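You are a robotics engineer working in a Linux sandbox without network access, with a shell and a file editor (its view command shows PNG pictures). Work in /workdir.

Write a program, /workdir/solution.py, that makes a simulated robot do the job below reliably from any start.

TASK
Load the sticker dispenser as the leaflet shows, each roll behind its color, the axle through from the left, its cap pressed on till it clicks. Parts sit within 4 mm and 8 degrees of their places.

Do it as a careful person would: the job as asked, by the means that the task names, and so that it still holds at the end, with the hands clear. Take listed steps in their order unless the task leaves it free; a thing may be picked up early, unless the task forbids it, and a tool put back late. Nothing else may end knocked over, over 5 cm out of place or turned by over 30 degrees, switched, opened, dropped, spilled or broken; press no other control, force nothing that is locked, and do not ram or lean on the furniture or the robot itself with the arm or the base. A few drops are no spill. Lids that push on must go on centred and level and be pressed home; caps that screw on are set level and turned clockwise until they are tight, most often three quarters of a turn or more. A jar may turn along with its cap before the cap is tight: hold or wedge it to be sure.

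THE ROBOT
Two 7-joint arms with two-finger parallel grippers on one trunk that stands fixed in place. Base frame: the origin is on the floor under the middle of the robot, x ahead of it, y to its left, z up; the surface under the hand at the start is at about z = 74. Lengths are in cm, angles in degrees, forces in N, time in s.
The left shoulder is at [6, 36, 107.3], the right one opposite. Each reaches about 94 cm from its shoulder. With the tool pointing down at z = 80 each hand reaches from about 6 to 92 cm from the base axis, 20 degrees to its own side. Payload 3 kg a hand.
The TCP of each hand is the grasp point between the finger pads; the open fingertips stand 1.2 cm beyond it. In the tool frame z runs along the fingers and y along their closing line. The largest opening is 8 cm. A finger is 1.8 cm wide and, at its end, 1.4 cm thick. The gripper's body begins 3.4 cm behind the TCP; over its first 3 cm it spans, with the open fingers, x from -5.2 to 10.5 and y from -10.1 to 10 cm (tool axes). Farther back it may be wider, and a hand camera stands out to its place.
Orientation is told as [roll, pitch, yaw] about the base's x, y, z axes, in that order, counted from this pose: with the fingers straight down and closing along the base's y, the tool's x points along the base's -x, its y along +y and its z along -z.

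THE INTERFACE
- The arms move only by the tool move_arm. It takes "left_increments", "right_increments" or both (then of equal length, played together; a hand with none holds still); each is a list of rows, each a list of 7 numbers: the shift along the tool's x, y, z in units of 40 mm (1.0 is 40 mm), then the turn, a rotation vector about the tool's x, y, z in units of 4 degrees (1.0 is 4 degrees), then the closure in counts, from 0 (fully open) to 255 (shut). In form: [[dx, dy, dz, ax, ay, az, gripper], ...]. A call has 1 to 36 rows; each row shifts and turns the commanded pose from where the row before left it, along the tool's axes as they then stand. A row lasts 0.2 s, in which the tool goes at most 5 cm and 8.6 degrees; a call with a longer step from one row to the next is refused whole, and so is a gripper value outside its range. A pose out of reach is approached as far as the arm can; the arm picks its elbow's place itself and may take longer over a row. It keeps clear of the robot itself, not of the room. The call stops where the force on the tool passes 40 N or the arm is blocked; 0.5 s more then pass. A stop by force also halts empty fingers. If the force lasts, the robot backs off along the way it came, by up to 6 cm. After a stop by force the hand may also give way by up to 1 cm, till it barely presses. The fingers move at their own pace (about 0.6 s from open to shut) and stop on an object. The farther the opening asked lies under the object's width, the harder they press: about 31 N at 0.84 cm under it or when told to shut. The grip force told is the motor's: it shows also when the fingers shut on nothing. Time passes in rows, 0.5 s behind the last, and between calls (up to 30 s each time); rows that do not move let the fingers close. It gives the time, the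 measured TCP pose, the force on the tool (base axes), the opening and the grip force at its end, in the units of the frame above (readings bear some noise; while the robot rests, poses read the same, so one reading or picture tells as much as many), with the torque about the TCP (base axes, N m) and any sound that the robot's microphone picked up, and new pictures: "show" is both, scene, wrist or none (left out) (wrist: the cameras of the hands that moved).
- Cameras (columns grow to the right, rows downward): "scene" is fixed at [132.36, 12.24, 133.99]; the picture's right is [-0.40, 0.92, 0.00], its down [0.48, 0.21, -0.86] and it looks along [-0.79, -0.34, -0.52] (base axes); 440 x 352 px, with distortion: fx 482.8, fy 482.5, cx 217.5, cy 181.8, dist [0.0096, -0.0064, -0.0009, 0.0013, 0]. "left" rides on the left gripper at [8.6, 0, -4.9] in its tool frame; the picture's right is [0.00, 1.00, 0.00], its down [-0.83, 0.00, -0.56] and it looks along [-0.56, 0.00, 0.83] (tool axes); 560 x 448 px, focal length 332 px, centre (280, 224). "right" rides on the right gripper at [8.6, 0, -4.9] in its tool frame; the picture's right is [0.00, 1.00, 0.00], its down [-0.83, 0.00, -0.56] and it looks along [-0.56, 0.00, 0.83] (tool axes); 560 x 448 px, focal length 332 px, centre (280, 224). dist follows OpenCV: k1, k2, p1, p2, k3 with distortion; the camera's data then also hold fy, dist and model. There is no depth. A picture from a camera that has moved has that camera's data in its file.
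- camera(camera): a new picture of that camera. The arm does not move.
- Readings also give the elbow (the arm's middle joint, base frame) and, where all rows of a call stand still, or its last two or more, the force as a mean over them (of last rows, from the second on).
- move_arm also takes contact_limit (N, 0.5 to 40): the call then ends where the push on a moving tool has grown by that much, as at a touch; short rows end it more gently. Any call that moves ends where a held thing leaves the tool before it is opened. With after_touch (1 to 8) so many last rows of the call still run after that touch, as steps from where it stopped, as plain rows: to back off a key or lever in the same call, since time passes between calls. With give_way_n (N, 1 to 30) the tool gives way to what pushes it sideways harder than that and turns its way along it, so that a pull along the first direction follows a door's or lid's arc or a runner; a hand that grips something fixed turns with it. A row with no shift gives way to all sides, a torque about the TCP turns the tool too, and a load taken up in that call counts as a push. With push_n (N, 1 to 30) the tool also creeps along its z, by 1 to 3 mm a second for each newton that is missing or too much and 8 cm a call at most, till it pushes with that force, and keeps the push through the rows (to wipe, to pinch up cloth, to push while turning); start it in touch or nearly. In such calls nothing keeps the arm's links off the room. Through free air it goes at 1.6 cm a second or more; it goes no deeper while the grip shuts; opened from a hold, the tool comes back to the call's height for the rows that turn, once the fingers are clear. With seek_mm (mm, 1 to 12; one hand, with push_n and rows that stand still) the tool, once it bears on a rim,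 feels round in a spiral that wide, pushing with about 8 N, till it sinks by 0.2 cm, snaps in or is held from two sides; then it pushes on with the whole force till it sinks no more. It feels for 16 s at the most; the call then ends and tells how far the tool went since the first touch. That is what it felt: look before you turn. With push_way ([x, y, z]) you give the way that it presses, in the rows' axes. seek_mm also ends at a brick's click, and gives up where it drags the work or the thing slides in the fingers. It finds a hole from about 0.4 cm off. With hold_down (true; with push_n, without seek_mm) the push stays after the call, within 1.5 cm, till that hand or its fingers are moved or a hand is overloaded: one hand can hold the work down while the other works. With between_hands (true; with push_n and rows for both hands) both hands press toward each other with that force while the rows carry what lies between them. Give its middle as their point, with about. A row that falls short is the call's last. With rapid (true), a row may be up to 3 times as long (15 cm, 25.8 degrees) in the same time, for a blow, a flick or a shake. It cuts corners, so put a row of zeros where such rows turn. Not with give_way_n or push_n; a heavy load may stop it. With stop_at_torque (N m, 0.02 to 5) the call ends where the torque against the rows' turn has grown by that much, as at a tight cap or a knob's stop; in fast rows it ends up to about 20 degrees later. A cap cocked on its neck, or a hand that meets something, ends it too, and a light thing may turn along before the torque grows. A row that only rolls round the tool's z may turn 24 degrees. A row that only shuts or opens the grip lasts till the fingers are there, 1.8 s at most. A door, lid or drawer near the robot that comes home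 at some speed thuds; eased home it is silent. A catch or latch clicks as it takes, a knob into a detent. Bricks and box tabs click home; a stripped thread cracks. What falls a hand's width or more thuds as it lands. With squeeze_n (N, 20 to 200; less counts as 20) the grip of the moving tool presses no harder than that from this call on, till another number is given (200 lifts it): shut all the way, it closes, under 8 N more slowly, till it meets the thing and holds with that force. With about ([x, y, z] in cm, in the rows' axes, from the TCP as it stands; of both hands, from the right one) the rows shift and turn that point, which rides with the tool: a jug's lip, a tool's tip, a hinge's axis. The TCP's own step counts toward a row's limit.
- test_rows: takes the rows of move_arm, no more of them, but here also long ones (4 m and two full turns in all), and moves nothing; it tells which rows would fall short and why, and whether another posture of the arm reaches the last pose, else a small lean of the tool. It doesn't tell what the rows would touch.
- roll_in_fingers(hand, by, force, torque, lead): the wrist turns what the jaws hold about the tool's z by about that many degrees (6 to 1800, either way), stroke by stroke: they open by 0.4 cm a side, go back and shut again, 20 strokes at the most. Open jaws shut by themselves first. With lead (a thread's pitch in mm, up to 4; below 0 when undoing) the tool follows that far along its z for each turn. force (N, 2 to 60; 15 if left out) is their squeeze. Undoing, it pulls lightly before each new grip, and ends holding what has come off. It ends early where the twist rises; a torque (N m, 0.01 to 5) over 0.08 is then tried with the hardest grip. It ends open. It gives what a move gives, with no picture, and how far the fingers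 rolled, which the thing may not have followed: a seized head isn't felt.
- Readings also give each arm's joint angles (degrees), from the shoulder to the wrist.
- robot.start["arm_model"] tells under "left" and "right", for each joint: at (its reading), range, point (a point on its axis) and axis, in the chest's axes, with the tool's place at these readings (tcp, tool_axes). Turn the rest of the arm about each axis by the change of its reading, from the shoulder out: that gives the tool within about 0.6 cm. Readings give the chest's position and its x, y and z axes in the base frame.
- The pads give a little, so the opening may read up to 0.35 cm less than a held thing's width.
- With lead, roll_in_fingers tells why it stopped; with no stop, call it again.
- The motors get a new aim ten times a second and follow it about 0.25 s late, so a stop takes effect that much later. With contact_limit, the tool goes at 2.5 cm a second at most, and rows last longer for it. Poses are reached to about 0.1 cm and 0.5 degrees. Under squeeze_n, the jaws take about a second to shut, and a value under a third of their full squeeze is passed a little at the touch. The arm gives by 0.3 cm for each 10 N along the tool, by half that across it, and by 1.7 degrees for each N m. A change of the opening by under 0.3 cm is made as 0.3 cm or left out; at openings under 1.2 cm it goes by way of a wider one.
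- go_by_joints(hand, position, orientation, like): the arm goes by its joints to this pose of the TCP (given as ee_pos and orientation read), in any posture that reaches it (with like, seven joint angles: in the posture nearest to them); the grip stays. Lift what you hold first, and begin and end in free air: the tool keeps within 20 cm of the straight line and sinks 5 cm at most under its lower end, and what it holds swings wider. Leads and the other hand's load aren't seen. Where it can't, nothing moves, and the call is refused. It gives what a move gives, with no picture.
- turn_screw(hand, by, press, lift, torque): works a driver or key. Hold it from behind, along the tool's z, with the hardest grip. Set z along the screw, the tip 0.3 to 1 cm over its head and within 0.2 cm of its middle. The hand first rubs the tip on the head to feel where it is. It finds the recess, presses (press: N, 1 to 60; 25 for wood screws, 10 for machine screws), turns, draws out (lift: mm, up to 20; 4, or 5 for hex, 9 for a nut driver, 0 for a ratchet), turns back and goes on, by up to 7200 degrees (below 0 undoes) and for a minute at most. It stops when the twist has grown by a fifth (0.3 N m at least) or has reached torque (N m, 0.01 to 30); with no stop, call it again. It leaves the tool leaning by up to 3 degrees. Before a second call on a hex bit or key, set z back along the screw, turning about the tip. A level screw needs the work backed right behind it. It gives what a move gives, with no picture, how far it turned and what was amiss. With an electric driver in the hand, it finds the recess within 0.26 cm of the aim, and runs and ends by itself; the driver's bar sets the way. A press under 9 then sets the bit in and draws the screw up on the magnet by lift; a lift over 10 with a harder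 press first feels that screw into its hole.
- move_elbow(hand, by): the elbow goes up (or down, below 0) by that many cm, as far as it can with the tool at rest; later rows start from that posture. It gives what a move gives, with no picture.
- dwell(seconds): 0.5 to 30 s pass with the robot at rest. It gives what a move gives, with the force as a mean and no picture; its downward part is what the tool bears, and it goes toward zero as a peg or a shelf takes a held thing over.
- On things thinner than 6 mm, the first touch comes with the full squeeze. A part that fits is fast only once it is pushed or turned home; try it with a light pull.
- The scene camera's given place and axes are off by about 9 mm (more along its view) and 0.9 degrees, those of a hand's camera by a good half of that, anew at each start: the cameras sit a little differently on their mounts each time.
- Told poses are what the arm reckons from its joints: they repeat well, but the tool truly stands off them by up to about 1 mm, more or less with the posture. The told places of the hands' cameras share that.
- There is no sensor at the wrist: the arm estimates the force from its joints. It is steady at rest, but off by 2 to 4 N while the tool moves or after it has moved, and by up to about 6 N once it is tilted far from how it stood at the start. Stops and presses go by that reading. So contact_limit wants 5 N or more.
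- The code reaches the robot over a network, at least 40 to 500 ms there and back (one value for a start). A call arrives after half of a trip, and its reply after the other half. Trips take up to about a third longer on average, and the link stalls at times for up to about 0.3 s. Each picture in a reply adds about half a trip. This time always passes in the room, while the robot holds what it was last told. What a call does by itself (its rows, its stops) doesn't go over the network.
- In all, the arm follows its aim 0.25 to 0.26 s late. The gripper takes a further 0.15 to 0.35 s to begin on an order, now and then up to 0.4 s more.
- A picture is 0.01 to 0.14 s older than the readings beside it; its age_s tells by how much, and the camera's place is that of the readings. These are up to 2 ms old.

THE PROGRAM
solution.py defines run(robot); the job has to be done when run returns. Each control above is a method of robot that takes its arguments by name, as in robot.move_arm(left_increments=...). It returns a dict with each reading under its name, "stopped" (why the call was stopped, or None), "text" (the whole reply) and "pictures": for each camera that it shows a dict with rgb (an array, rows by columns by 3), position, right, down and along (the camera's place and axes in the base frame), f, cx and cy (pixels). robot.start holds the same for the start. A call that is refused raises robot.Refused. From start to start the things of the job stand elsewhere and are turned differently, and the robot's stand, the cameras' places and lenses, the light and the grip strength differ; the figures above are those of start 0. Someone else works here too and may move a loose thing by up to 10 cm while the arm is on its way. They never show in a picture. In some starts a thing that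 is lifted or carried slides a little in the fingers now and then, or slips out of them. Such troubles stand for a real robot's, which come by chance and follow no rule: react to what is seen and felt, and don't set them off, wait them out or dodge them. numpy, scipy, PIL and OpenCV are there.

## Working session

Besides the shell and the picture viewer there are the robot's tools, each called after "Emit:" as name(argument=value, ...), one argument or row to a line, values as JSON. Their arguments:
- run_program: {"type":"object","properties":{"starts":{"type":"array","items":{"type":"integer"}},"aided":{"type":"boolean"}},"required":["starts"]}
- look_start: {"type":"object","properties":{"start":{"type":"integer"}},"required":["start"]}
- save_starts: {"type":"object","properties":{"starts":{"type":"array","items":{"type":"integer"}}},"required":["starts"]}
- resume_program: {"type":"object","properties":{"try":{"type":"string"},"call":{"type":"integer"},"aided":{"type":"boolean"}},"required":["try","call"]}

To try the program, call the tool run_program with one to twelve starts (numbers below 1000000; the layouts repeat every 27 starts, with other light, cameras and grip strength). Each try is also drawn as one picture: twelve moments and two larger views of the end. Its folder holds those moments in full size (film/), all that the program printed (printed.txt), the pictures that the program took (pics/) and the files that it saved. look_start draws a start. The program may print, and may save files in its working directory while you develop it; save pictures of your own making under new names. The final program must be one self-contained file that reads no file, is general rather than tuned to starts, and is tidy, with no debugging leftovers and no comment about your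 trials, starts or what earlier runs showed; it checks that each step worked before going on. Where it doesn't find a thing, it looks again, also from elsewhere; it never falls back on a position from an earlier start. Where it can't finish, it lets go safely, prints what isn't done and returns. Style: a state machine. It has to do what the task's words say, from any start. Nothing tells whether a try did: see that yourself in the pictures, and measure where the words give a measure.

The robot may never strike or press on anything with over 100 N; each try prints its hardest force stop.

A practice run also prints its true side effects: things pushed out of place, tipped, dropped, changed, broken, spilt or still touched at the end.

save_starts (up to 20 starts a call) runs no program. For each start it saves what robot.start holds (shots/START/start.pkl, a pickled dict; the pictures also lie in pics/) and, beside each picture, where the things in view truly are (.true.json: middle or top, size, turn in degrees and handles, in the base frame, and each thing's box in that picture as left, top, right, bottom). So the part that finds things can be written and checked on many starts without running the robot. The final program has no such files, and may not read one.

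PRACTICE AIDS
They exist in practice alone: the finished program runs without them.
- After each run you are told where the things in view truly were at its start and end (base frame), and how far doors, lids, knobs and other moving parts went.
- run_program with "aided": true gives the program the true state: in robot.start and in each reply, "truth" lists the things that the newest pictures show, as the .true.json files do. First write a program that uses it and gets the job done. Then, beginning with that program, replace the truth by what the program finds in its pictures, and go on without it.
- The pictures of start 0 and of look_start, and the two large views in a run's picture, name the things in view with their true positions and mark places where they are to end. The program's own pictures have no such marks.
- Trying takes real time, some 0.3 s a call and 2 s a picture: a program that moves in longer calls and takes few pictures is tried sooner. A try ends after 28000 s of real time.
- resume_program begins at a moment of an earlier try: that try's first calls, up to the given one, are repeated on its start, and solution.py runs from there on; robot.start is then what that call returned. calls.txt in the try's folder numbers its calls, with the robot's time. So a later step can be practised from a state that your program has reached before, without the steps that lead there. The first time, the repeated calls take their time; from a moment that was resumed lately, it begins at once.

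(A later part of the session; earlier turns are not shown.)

```bash
cd /workdir; mkdir -p src; cat > src/xlib.py <<'E'
import numpy as np, cv2, pickle
from scipy.spatial.transform import Rotation as Rot
R0=np.diag([-1.,1,-1])
def ori2R(o): return Rot.from_euler('xyz',o,degrees=True).as_matrix()@R0
def R2ori(R): return Rot.from_matrix(R@R0).as_euler('xyz',degrees=True)
def RZ(a): return Rot.from_euler('z',a,degrees=True).as_matrix()
def RY(a): return Rot.from_euler('y',a,degrees=True).as_matrix()
def RX(a): return Rot.from_euler('x',a,degrees=True).as_matrix()
def down(yaw,tilt=0): return RZ(yaw)@RY(tilt)@R0
CAMP=np.array([8.6,0,-4.9])
class X:
    def __init__(s,robot):
        s.r=robot; s.last=robot.start; s.g={'left':0,'right':0}; s.n=0; s.shots=[]
    def pose(s,h): return np.array(s.last[h+'_ee_pos']),ori2R(s.last[h+'_orientation'])
    def rows(s,h,p,R,step=4.,astep=7.,g=None):
        p0,Ra=s.pose(h)
        if g is not None: s.g[h]=g
        rv=Rot.from_matrix(Ra.T@R).as_rotvec()
        n=max(1,int(np.ceil(max(np.linalg.norm(p-p0)/step,np.degrees(np.linalg.norm(rv))/astep))))
        out=[]
        for i in range(n):
            Ri=Ra@Rot.from_rotvec(rv*i/n).as_matrix()
            out.append([*(Ri.T@(p-p0)/n/4),*(np.degrees(rv)/n/4),s.g[h]])
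        return [[float(v) for v in r] for r in out]
    def go(s,h,p,R=None,step=4.,astep=7.,g=None,pad=0,**k):
        p=np.array(p,float)
        if R is None: R=s.pose(h)[1]
        rows=s.rows(h,p,R,step,astep,g)+[[0,0,0,0,0,0,s.g[h]]]*pad
        for i in range(0,len(rows),36):
            s.last=s.r.move_arm(**{h+'_increments':rows[i:i+36]},**k)
            if s.last['stopped']: break
        q,Q=s.pose(h)
        print(h,'t',s.last['time_s'],'p',q,'err',np.round(q-p,2),round(np.degrees(np.linalg.norm(Rot.from_matrix(Q.T@R).as_rotvec())),2),'F',s.last[h+'_wrist_force'],'M',s.last[h+'_moment'],'gap',s.last[h+'_finger_gap'],s.last[h+'_grip_force'],'J',s.last[h+'_joint angles'],s.last['stopped'])
        return s.last
    def grip(s,h,g,**k):
        s.g[h]=g
        s.last=s.r.move_arm(**{h+'_increments':[[0,0,0,0,0,0,g]]},**k)
        print(h,'grip',g,s.last[h+'_finger_gap'],s.last[h+'_grip_force'],'F',s.last[h+'_wrist_force'])
    def snap(s,c,name):
        r=s.r.camera(camera=c)
        s.shots.append((name,c,r))
        pickle.dump(s.shots,open('shots.pkl','wb'))
        return r
    def look(s,h,target,dist,yaw,tilt,name):
        R=down(yaw,tilt)
        al=R@np.array([-.563,0,.8265])
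        p=np.array(target)-al*dist-R@CAMP
        s.go(h,p,R)
        return s.snap(h,name)
E
cat > src/e1.py <<'E'
def run(robot):
    x=X(robot)
    print(robot.start.get('truth'))
    x.go('left',[50,30,110])
    # leaflet
    x.go('right',[48,-25,110],down(-90,0))
    for k,xx in enumerate([62,53,43,34]):
        x.look('right',[xx,-48,93],22,-90,-10,f'leafU{k}')
    for k,xx in enumerate([34,43,53,62]):
        x.look('right',[xx,-41,82],21,-90,-5,f'leafD{k}')
    x.go('right',[55,-22,100],down(-90,0))
    x.look('right',[57,-26.4,76],20,-90,0,'frameF')
    x.look('right',[57,-26.4,76],22,-90,25,'frameT')
    x.go('right',[55,-22,100],down(0,0))
    x.look('right',[57,-26.4,76],20,0,0,'frameR')
    x.look('right',[60.7,-13.7,76],18,0,20,'axle')
    x.look('right',[55.7,-3.2,75],14,0,0,'cap')
    x.go('right',[68,-16,100],down(0,0))
    x.look('right',[75,-16,78],20,0,-10,'plates')
    x.look('right',[88,-30,75],22,0,-10,'bar')
    x.go('right',[55,-18,100],down(-90,0))
    x.look('right',[38,-20,77],20,-90,0,'rolls')
    x.look('right',[60.7,-13.7,76],18,-90,-15,'axle2')
    x.go('right',[70,-12,100],down(-90,0))
    x.look('right',[75,-16,78],20,-90,-10,'plates2')
    print(x.last['text'])
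    print(x.last.keys())
E
cat src/xlib.py src/e1.py > solution.py
```

```text
(no output)
```

Emit:
run_program(
  starts=[0],
  aided=true,
)

```text
start 0: the program ran to its end; ended at 54 s after 43 calls; force stops 0; side effects: none; picture: runs/003_start0/film.png
truly, at the start (base frame, cm): dispenser frame middle [57.0, -26.4, 77.0], turned 179.0 degrees; green sticker roll middle [32.0, -19.5, 77.7], turned -41.0 degrees; yellow sticker roll middle [44.0, -20.7, 77.7], turned -41.0 degrees; red sticker roll middle [38.0, -20.1, 77.7], turned -40.0 degrees; spacer plate middle [77.9, -16.1, 78.3], turned 174.0 degrees; spacer plate middle [73.4, -15.6, 78.3], turned 174.0 degrees; dispenser axle middle [60.7, -13.7, 76.3], turned -96.0 degrees; guide bar middle [88.0, -30.3, 74.7], turned 149.0 degrees; axle cap middle [55.7, -3.2, 75.0], turned 83.0 degrees; leaflet middle [47.8, -45.4, 87.3], turned 178.0 degrees
truly, at the end (base frame, cm): dispenser frame middle [57.0, -26.4, 77.0], turned 179.0 degrees; green sticker roll middle [32.0, -19.5, 77.7], turned -41.0 degrees; spacer plate middle [77.9, -16.1, 78.3], turned 174.0 degrees; spacer plate middle [73.4, -15.6, 78.3], turned 174.0 degrees; dispenser axle middle [60.7, -13.7, 76.3], turned -96.0 degrees; guide bar middle [88.0, -30.3, 74.7], turned 149.0 degrees; axle cap middle [55.7, -3.2, 75.0], turned 83.0 degrees; apricot lip balm middle [103.7, -16.9, 80.6], turned 174.0 degrees; cherry lip balm middle [104.3, -11.0, 80.6], turned 174.0 degrees; apricot lip balm middle [103.1, -22.9, 80.6], turned 174.0 degrees; cherry lip balm middle [104.9, -5.0, 80.6], turned 174.0 degrees; blueberry lip balm middle [102.4, -28.9, 80.6], turned 174.0 degrees; blueberry lip balm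 middle [101.8, -34.8, 80.6], turned 174.0 degrees; rack post middle [112.3, -22.6, 76.5], turned 174.0 degrees; leaflet middle [47.8, -45.4, 87.3], turned 178.0 degrees
0.09] gap 8.01 0.0 J [-26.5, 32.2, 52.8, 99.0, -28.2, 62.9, 34.7] None
right t 38.3 p [ 70.42 -16.17  89.01] err [ 0.06 -0.17  0.02] 0.14 F [-0.6, 2.9, 0.6] M [-0.11, 0.03, -0.22] gap 8.01 0.2 J [-20.7, 39.7, 42.6, 103.9, -43.3, 42.6, 44.5] None
right t 41.0 p [ 81.92 -29.79  87.58] err [-0.04  0.21  0.16] 0.22 F [-0.1, 1.3, 1.4] M [0.06, 0.16, -0.07] gap 8.01 0.2 J [-23.4, 54.0, 38.7, 79.6, -41.5, 49.7, 25.5] None
right t 44.5 p [ 54.94 -18.02 100.03] err [-0.06 -0.02  0.03] 0.14 F [-0.1, -0.8, 0.9] M [0.37, -0.08, -0.22] gap 8.01 0.1 J [-23.8, 0.6, 44.0, 129.1, -0.7, 50.5, 110.8] None
right t 46.4 p [ 38.04 -17.37  88.61] err [ 0.04 -0.03 -0.02] 0.2 F [1.9, 4.0, 1.4] M [-0.16, 0.26, -0.11] gap 8.01 0.1 J [-15.5, -12.3, 50.0, 160.9, 19.7, 28.7, 106.4] None
right t 50.1 p [60.73 -9.67 85.25] err [ 0.03 -0.03  0.01] 0.32 F [-2.2, 0.4, 2.1] M [-0.01, -0.03, -0.08] gap 8.01 0.2 J [-107.6, -43.2, 132.0, 107.7, 23.5, 51.2, 104.4] None
right t 52.7 p [ 69.96 -11.91  99.92] err [-0.04  0.09 -0.08] 0.1 F [1.0, 1.8, 0.7] M [-0.07, 0.0, -0.08] gap 8.01 0.0 J [-122.1, -36.5, 132.6, 89.9, 28.7, 66.4, 94.4] None
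right t 54.2 p [ 74.98 -11.41  89.1 ] err [-0.02 -0.05  0.11] 0.25 F [-0.4, 3.3, 1.0] M [-0.26, -0.09, -0.09] gap 8.01 0.0 J [-129.3, -56.4, 135.9, 73.4, 28.9, 66.6, 98.0] None
time_s: 54.2
left_ee_pos: [50.07, 29.97, 110.03]
left_orientation: [0.0, 0.0, 0.1]
left_wrist_force: [-1.6, 0.9, -0.8]
left_moment: [-0.25, -0.1, -0.1]
left_finger_gap: 8.01
left_grip_force: 0.0
left_joint angles: [10.2, -19.0, -2.2, 134.6, -0.8, 64.4, 8.6]
left_elbow: [3.59, 36.79, 139.89]
right_ee_pos: [74.98, -11.41, 89.1]
right_orientation: [-0.1, -9.8, -90.1]
right_wrist_force: [-0.4, 3.3, 1.0]
right_moment: [-0.26, -0.09, -0.09]
right_finger_gap: 8.01
right_grip_force: 0.0
right_joint angles: [-129.3, -56.4, 135.9, 73.4, 28.9, 66.6, 98.0]
right_elbow: [29.19, -16.71, 119.8]
right joints allow a turn about the tool's z of: [30.0, -310.0]
chest position: [-0.05, 0.01, 107.31]
chest axes: [[1.0, 0.0, 0.0003], [0.0, 1.0, -0.0001], [-0.0003, 0.0001, 1.0]]
dict_keys(['stopped', 'text', 'time_s', 'left_ee_pos', 'left_orientation', 'left_wrist_force', 'left_moment', 'left_finger_gap', 'left_grip_force', 'left_joint angles', 'left_elbow', 'right_ee_pos', 'right_orientation', 'right_wrist_force', 'right_moment', 'right_finger_gap', 'right_grip_force', 'right_joint angles', 'right_elbow', "right joints allow a turn about the tool's z of", 'chest position', 'chest axes', 'truth', 'pictures'])
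```

```bash
cd /workdir; ls -R runs/003_start0 | head -70; cat runs/003_start0/printed.txt | cut -c1-260; head -20 runs/003_start0/calls.txt | cut -c1-200
```

```text
runs/003_start0:
calls.txt
film
film.png
pics
printed.txt
shots.pkl
solution.py

runs/003_start0/film:
00_0s.png
01_6s.png
02_11s.png
03_17s.png
04_23s.png
05_28s.png
06_28s.png
07_33s.png
08_38s.png
09_45s.png
10_50s.png
11_54s.png

runs/003_start0/pics:
000_left.json
000_left.png
000_right.json
000_right.png
000_scene.json
000_scene.png
005_right.json
005_right.png
007_right.json
007_right.png
009_right.json
009_right.png
012_right.json
012_right.png
014_right.json
014_right.png
016_right.json
016_right.png
019_right.json
019_right.png
021_right.json
021_right.png
025_right.json
025_right.png
027_right.json
027_right.png
031_right.json
031_right.png
033_right.json
033_right.png
036_right.json
036_right.png
039_right.json
039_right.png
042_right.json
042_right.png
046_right.json
046_right.png
049_right.json
049_right.png
052_right.json
052_right.png
[{'name': 'dispenser frame', 'centre': [57.0, -26.4, 77.0], 'size': [15.0, 11.0, 6.0], 'yaw': 179.0, 'tilt': 0, 'foot_top_z': [74.0, 80.0]}, {'name': 'green sticker roll', 'centre': [32.0, -19.5, 77.7], 'size': [5.7, 5.7, 2.5], 'yaw': -41.0, 'tilt': 90, 'foot_
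left t 2.8 p [ 50.15  29.97 110.04] err [ 0.15 -0.03  0.04] 0.0 F [-1.8, 1.7, 0.0] M [-0.38, 0.04, 0.0] gap 8.01 0.0 J [10.3, -18.9, -2.3, 134.5, -0.8, 64.5, 8.5] None
right t 6.1 p [ 47.99 -25.02 109.92] err [-0.01 -0.02 -0.08] 0.33 F [-1.2, 1.7, -0.4] M [-0.3, -0.07, -0.16] gap 8.01 0.2 J [-12.1, -23.1, 24.3, 136.3, 10.3, 65.4, 96.4] None
right t 8.2 p [ 62.06 -41.98 105.45] err [ 0.06 -0.02  0.03] 0.15 F [-0.6, 3.1, 0.6] M [-0.22, 0.0, -0.04] gap 8.01 0.1 J [-22.3, 3.5, 19.2, 117.3, -13.0, 59.3, 93.4] None
right t 9.7 p [ 53.   -41.9  105.47] err [0.   0.06 0.05] 0.4 F [-0.9, -0.1, 1.0] M [0.11, -0.16, -0.12] gap 8.01 0.0 J [-22.1, -12.6, 17.4, 135.3, -7.6, 55.8, 89.0] None
right t 11.1 p [ 43.03 -41.92 105.5 ] err [0.03 0.04 0.08] 0.4 F [0.5, 2.1, 0.4] M [-0.16, 0.1, -0.21] gap 8.01 0.0 J [-19.7, -31.1, 14.0, 151.5, -3.1, 57.8, 84.3] None
right t 12.6 p [ 34.   -42.01 105.38] err [ 0.   -0.05 -0.04] 0.23 F [-0.8, 2.1, 1.7] M [-0.14, -0.06, -0.13] gap 8.01 0.1 J [-17.2, -51.3, 10.5, 164.6, -1.7, 64.5, 80.0] None
right t 14.5 p [ 33.95 -36.75  94.19] err [-0.05 -0.05  0.06] 0.24 F [-1.1, -2.5, 1.0] M [0.34, -0.06, -0.08] gap 8.01 0.1 J [-29.9, -45.7, 40.8, 173.7, 30.9, 48.5, 69.5] None
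right t 15.9 p [ 43.01 -36.73  94.13] err [ 0.01 -0.03  0.  ] 0.18 F [-0.5, -0.3, 1.8] M [0.04, -0.12, -0.29] gap 8.01 0.0 J [-44.3, -25.8, 49.0, 159.1, 21.8, 40.8, 74.9] None
right t 17.5 p [ 53.01 -36.65  94.11] err [ 0.01  0.05 -0.02] 0.22 F [-1.8, 0.0, 0.7] M [-0.03, -0.14, -0.12] gap 8.01 0.0 J [-61.7, -3.3, 62.3, 141.9, -3.2, 39.8, 92.8] None
right t 19.0 p [ 62.1  -36.65  94.12] err [ 0.1   0.05 -0.01] 0.24 F [-1.8, 2.5, -0.4] M [-0.3, -0.1, -0.01] gap 8.01 0.0 J [-53.1, 20.9, 55.4, 122.3, -29.5, 49.6, 110.5] None
right t 21.1 p [ 54.93 -22.    99.98] err [-0.07  0.   -0.02] 0.5 F [-0.6, 1.5, -0.3] M [-0.16, -0.09, -0.06] gap 8.01 0.0 J [-58.6, -6.4, 74.0, 131.9, 7.9, 49.7, 100.2] None
right t 22.5 p [ 56.9  -23.8   87.58] err [-0.1  -0.06 -0.05] 0.37 F [-0.5, 1.7, 1.4] M [-0.11, -0.17, -0.23] gap 8.01 0.0 J [-29.0, 19.1, 41.4, 131.9, -21.9, 35.8, 119.2] None
right t 24.2 p [ 57.12 -28.55  89.67] err [0.12 0.03 0.03] 0.32 F [0.1, 2.8, 1.2] M [-0.23, -0.05, -0.03] gap 8.01 0.1 J [-54.6, 20.6, 57.3, 134.9, 14.0, 34.2, 79.0] None
right t 27.9 p [ 55.03 -22.01 100.05] err [ 0.03 -0.01  0.05] 0.22 F [0.6, 0.1, -0.7] M [-0.03, 0.21, -0.27] gap 8.01 0.1 J [-61.0, -6.5, 76.3, 131.4, 8.0, 50.2, 10.0] None
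right t 30.0 p [ 54.26 -26.34  87.65] err [-0.08  0.06  0.02] 0.35 F [0.3, 1.3, 0.2] M [-0.11, 0.12, -0.03] gap 8.01 0.0 J [-47.8, 19.1, 56.7, 137.7, -28.0, 35.0, 31.2] None
right t 31.7 p [ 62.54 -13.75  85.84] err [-0.13 -0.05 -0.06] 0.58 F [-0.9, -0.2, 0.5] M [0.02, -0.03, -0.19] gap 8.01 0.1 J [-18.5, 48.0, 46.8, 94.9, -26.8, 71.7, 36.7] None
right t 33.3 p [56.55 -3.28 81.64] err [ 0.13 -0.08 -0.03] 0.42 F [0.3, 1.3, 0.4] M [-0.04, 0.16, -0.19] gap 8.01 0.0 J [-8.3, 41.7, 42.3, 113.0, -42.2, 41.8, 60.3] None
right t 36.3 p [ 67.99 -15.86  99.91] err [-0.01  0.14 -0.09] 0.62 F [0.1, 0.6, 1.6] M [-0.09, 0.01, -0.09] gap 8.01 0.0 J [-26.5, 32.2, 52.8, 99.0, -28.2, 62.9, 34.7] None
right t 38.3 p [ 70.42 -16.17  89.01] err [ 0.06 -0.17  0.02] 0.14 F [-0.6, 2.9, 0.6] M [-0.11, 0.03, -0.22] gap 8.01 0.2 J [-20.7, 39.7, 42.6, 103.9, -43.3, 42.6, 44.5] None
right t 41.0 p [ 81.92 -29.79  87.58] err [-0.04  0.21  0.16] 0.22 F [-0.1, 1.3, 1.4] M [0.06, 0.16, -0.07] gap 8.01 0.2 J [-23.4, 54.0, 38.7, 79.6, -41.5, 49.7, 25.5] None
right t 44.5 p [ 54.94 -18.02 100.03] err [-0.06 -0.02  0.03] 0.14 F [-0.1, -0.8, 0.9] M [0.37, -0.08, -0.22] gap 8.01 0.1 J [-23.8, 0.6, 44.0, 129.1, -0.7, 50.5, 110.8] None
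right t 46.4 p [ 38.04 -17.37  88.61] err [ 0.04 -0.03 -0.02] 0.2 F [1.9, 4.0, 1.4] M [-0.16, 0.26, -0.11] gap 8.01 0.1 J [-15.5, -12.3, 50.0, 160.9, 19.7, 28.7, 106.4] None
right t 50.1 p [60.73 -9.67 85.25] err [ 0.03 -0.03  0.01] 0.32 F [-2.2, 0.4, 2.1] M [-0.01, -0.03, -0.08] gap 8.01 0.2 J [-107.6, -43.2, 132.0, 107.7, 23.5, 51.2, 104.4] None
right t 52.7 p [ 69.96 -11.91  99.92] err [-0.04  0.09 -0.08] 0.1 F [1.0, 1.8, 0.7] M [-0.07, 0.0, -0.08] gap 8.01 0.0 J [-122.1, -36.5, 132.6, 89.9, 28.7, 66.4, 94.4] None
right t 54.2 p [ 74.98 -11.41  89.1 ] err [-0.02 -0.05  0.11] 0.25 F [-0.4, 3.3, 1.0] M [-0.26, -0.09, -0.09] gap 8.01 0.0 J [-129.3, -56.4, 135.9, 73.4, 28.9, 66.6, 98.0] None
time_s: 54.2
left_ee_pos: [50.07, 29.97, 110.03]
left_orientation: [0.0, 0.0, 0.1]
left_wrist_force: [-1.6, 0.9, -0.8]
left_moment: [-0.25, -0.1, -0.1]
left_finger_gap: 8.01
left_grip_force: 0.0
left_joint angles: [10.2, -19.0, -2.2, 134.6, -0.8, 64.4, 8.6]
left_elbow: [3.59, 36.79, 139.89]
right_ee_pos: [74.98, -11.41, 89.1]
right_orientation: [-0.1, -9.8, -90.1]
right_wrist_force: [-0.4, 3.3, 1.0]
right_moment: [-0.26, -0.09, -0.09]
right_finger_gap: 8.01
right_grip_force: 0.0
right_joint angles: [-129.3, -56.4, 135.9, 73.4, 28.9, 66.6, 98.0]
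right_elbow: [29.19, -16.71, 119.8]
right joints allow a turn about the tool's z of: [30.0, -310.0]
chest position: [-0.05, 0.01, 107.31]
chest axes: [[1.0, 0.0, 0.0003], [0.0, 1.0, -0.0001], [-0.0003, 0.0001, 1.0]]
dict_keys(['stopped', 'text', 'time_s', 'left_ee_pos', 'left_orientation', 'left_wrist_force', 'left_moment', 'left_finger_gap', 'left_grip_force', 'left_joint angles', 'left_elbow', 'right_ee_pos', 'right_orientation', 'right_wrist_force', 'right_moment', 'ri
1 2.8 s move_arm
2 6.1 s move_arm
3 8.2 s move_arm
4 8.3 s camera
5 9.7 s move_arm
6 9.8 s camera
7 11.1 s move_arm
8 11.2 s camera
9 12.6 s move_arm
10 12.7 s camera
11 14.5 s move_arm
12 14.6 s camera
13 15.9 s move_arm
14 16.1 s camera
15 17.5 s move_arm
16 17.7 s camera
17 19.0 s move_arm
18 19.1 s camera
19 21.1 s move_arm
20 22.5 s move_arm
```

View /workdir/runs/003_start0/film.png

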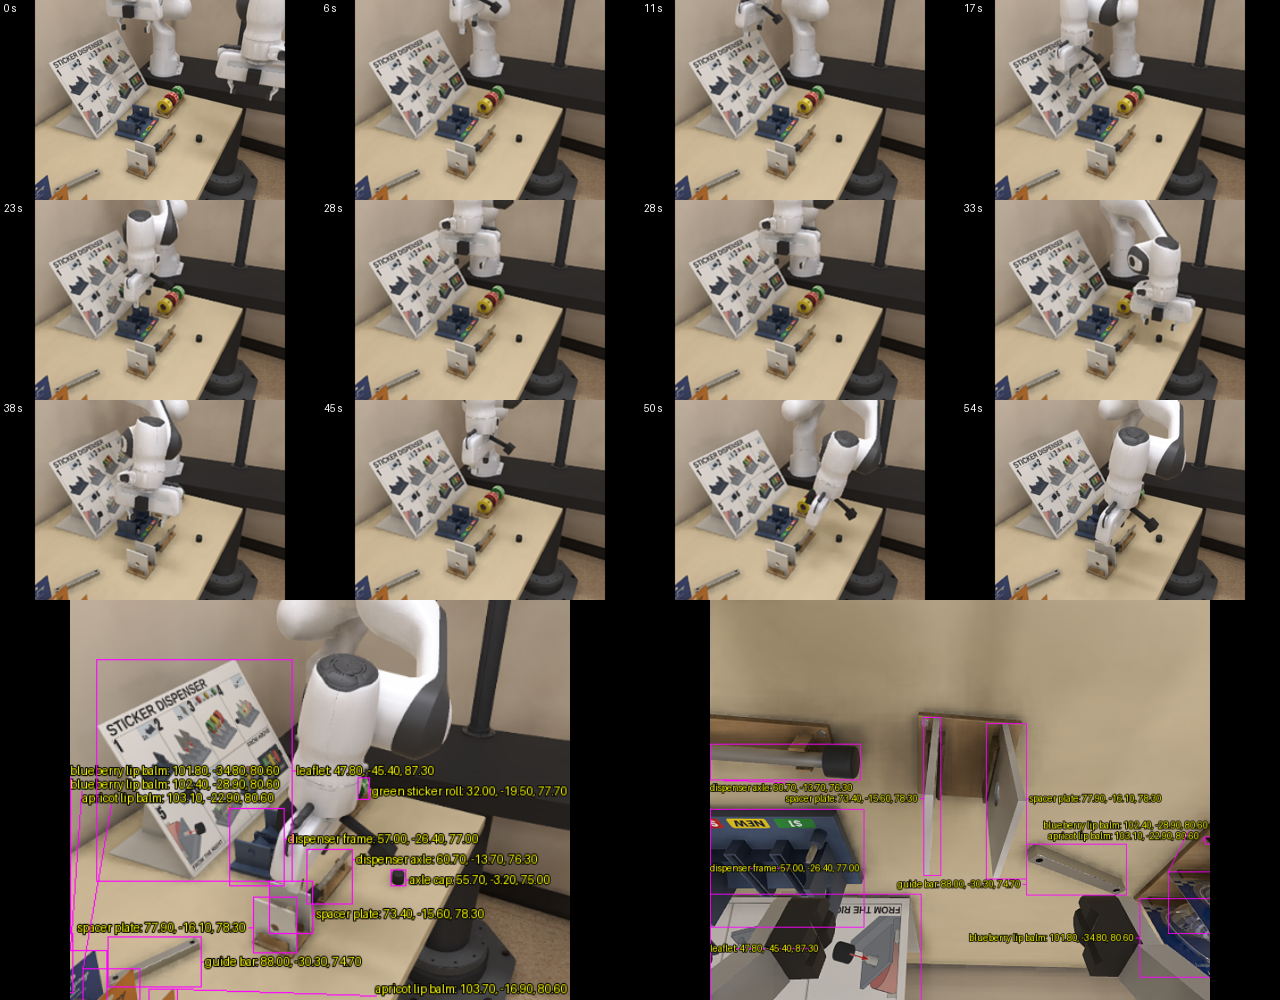

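```bash
cd /workdir; cat > vs.py <<'E'
import pickle,sys,cv2,numpy as np
def load(run): return {n:r['pictures'][c] for n,c,r in pickle.load(open(f'runs/{run}/shots.pkl','rb'))}
def mont(P,names,out,sc=1.5,cols=2,flip=True):
    ims=[]
    for n in names:
        im=P[n]['rgb'][:,:,::-1]
        if flip: im=im[::-1,::-1]
        im=cv2.resize(im,None,fx=sc,fy=sc,interpolation=cv2.INTER_CUBIC)
        cv2.putText(im,n,(5,20),0,.7,(0,0,255),2); ims.append(im)
    while len(ims)%cols: ims.append(ims[0]*0)
    cv2.imwrite(out,np.vstack([np.hstack(ims[i:i+cols]) for i in range(0,len(ims),cols)]))
E
python3 -c "
from vs import *
P=load('003_start0')
mont(P,['leafU0','leafU1','leafU2','leafU3'],'v/a.png')
mont(P,['leafD3','leafD2','leafD1','leafD0'],'v/b.png')
mont(P,['frameF','frameT','frameR','axle'],'v/c.png')
mont(P,['cap','plates','bar','rolls','axle2','plates2'],'v/d.png')
"
```

```text
(no output)
```

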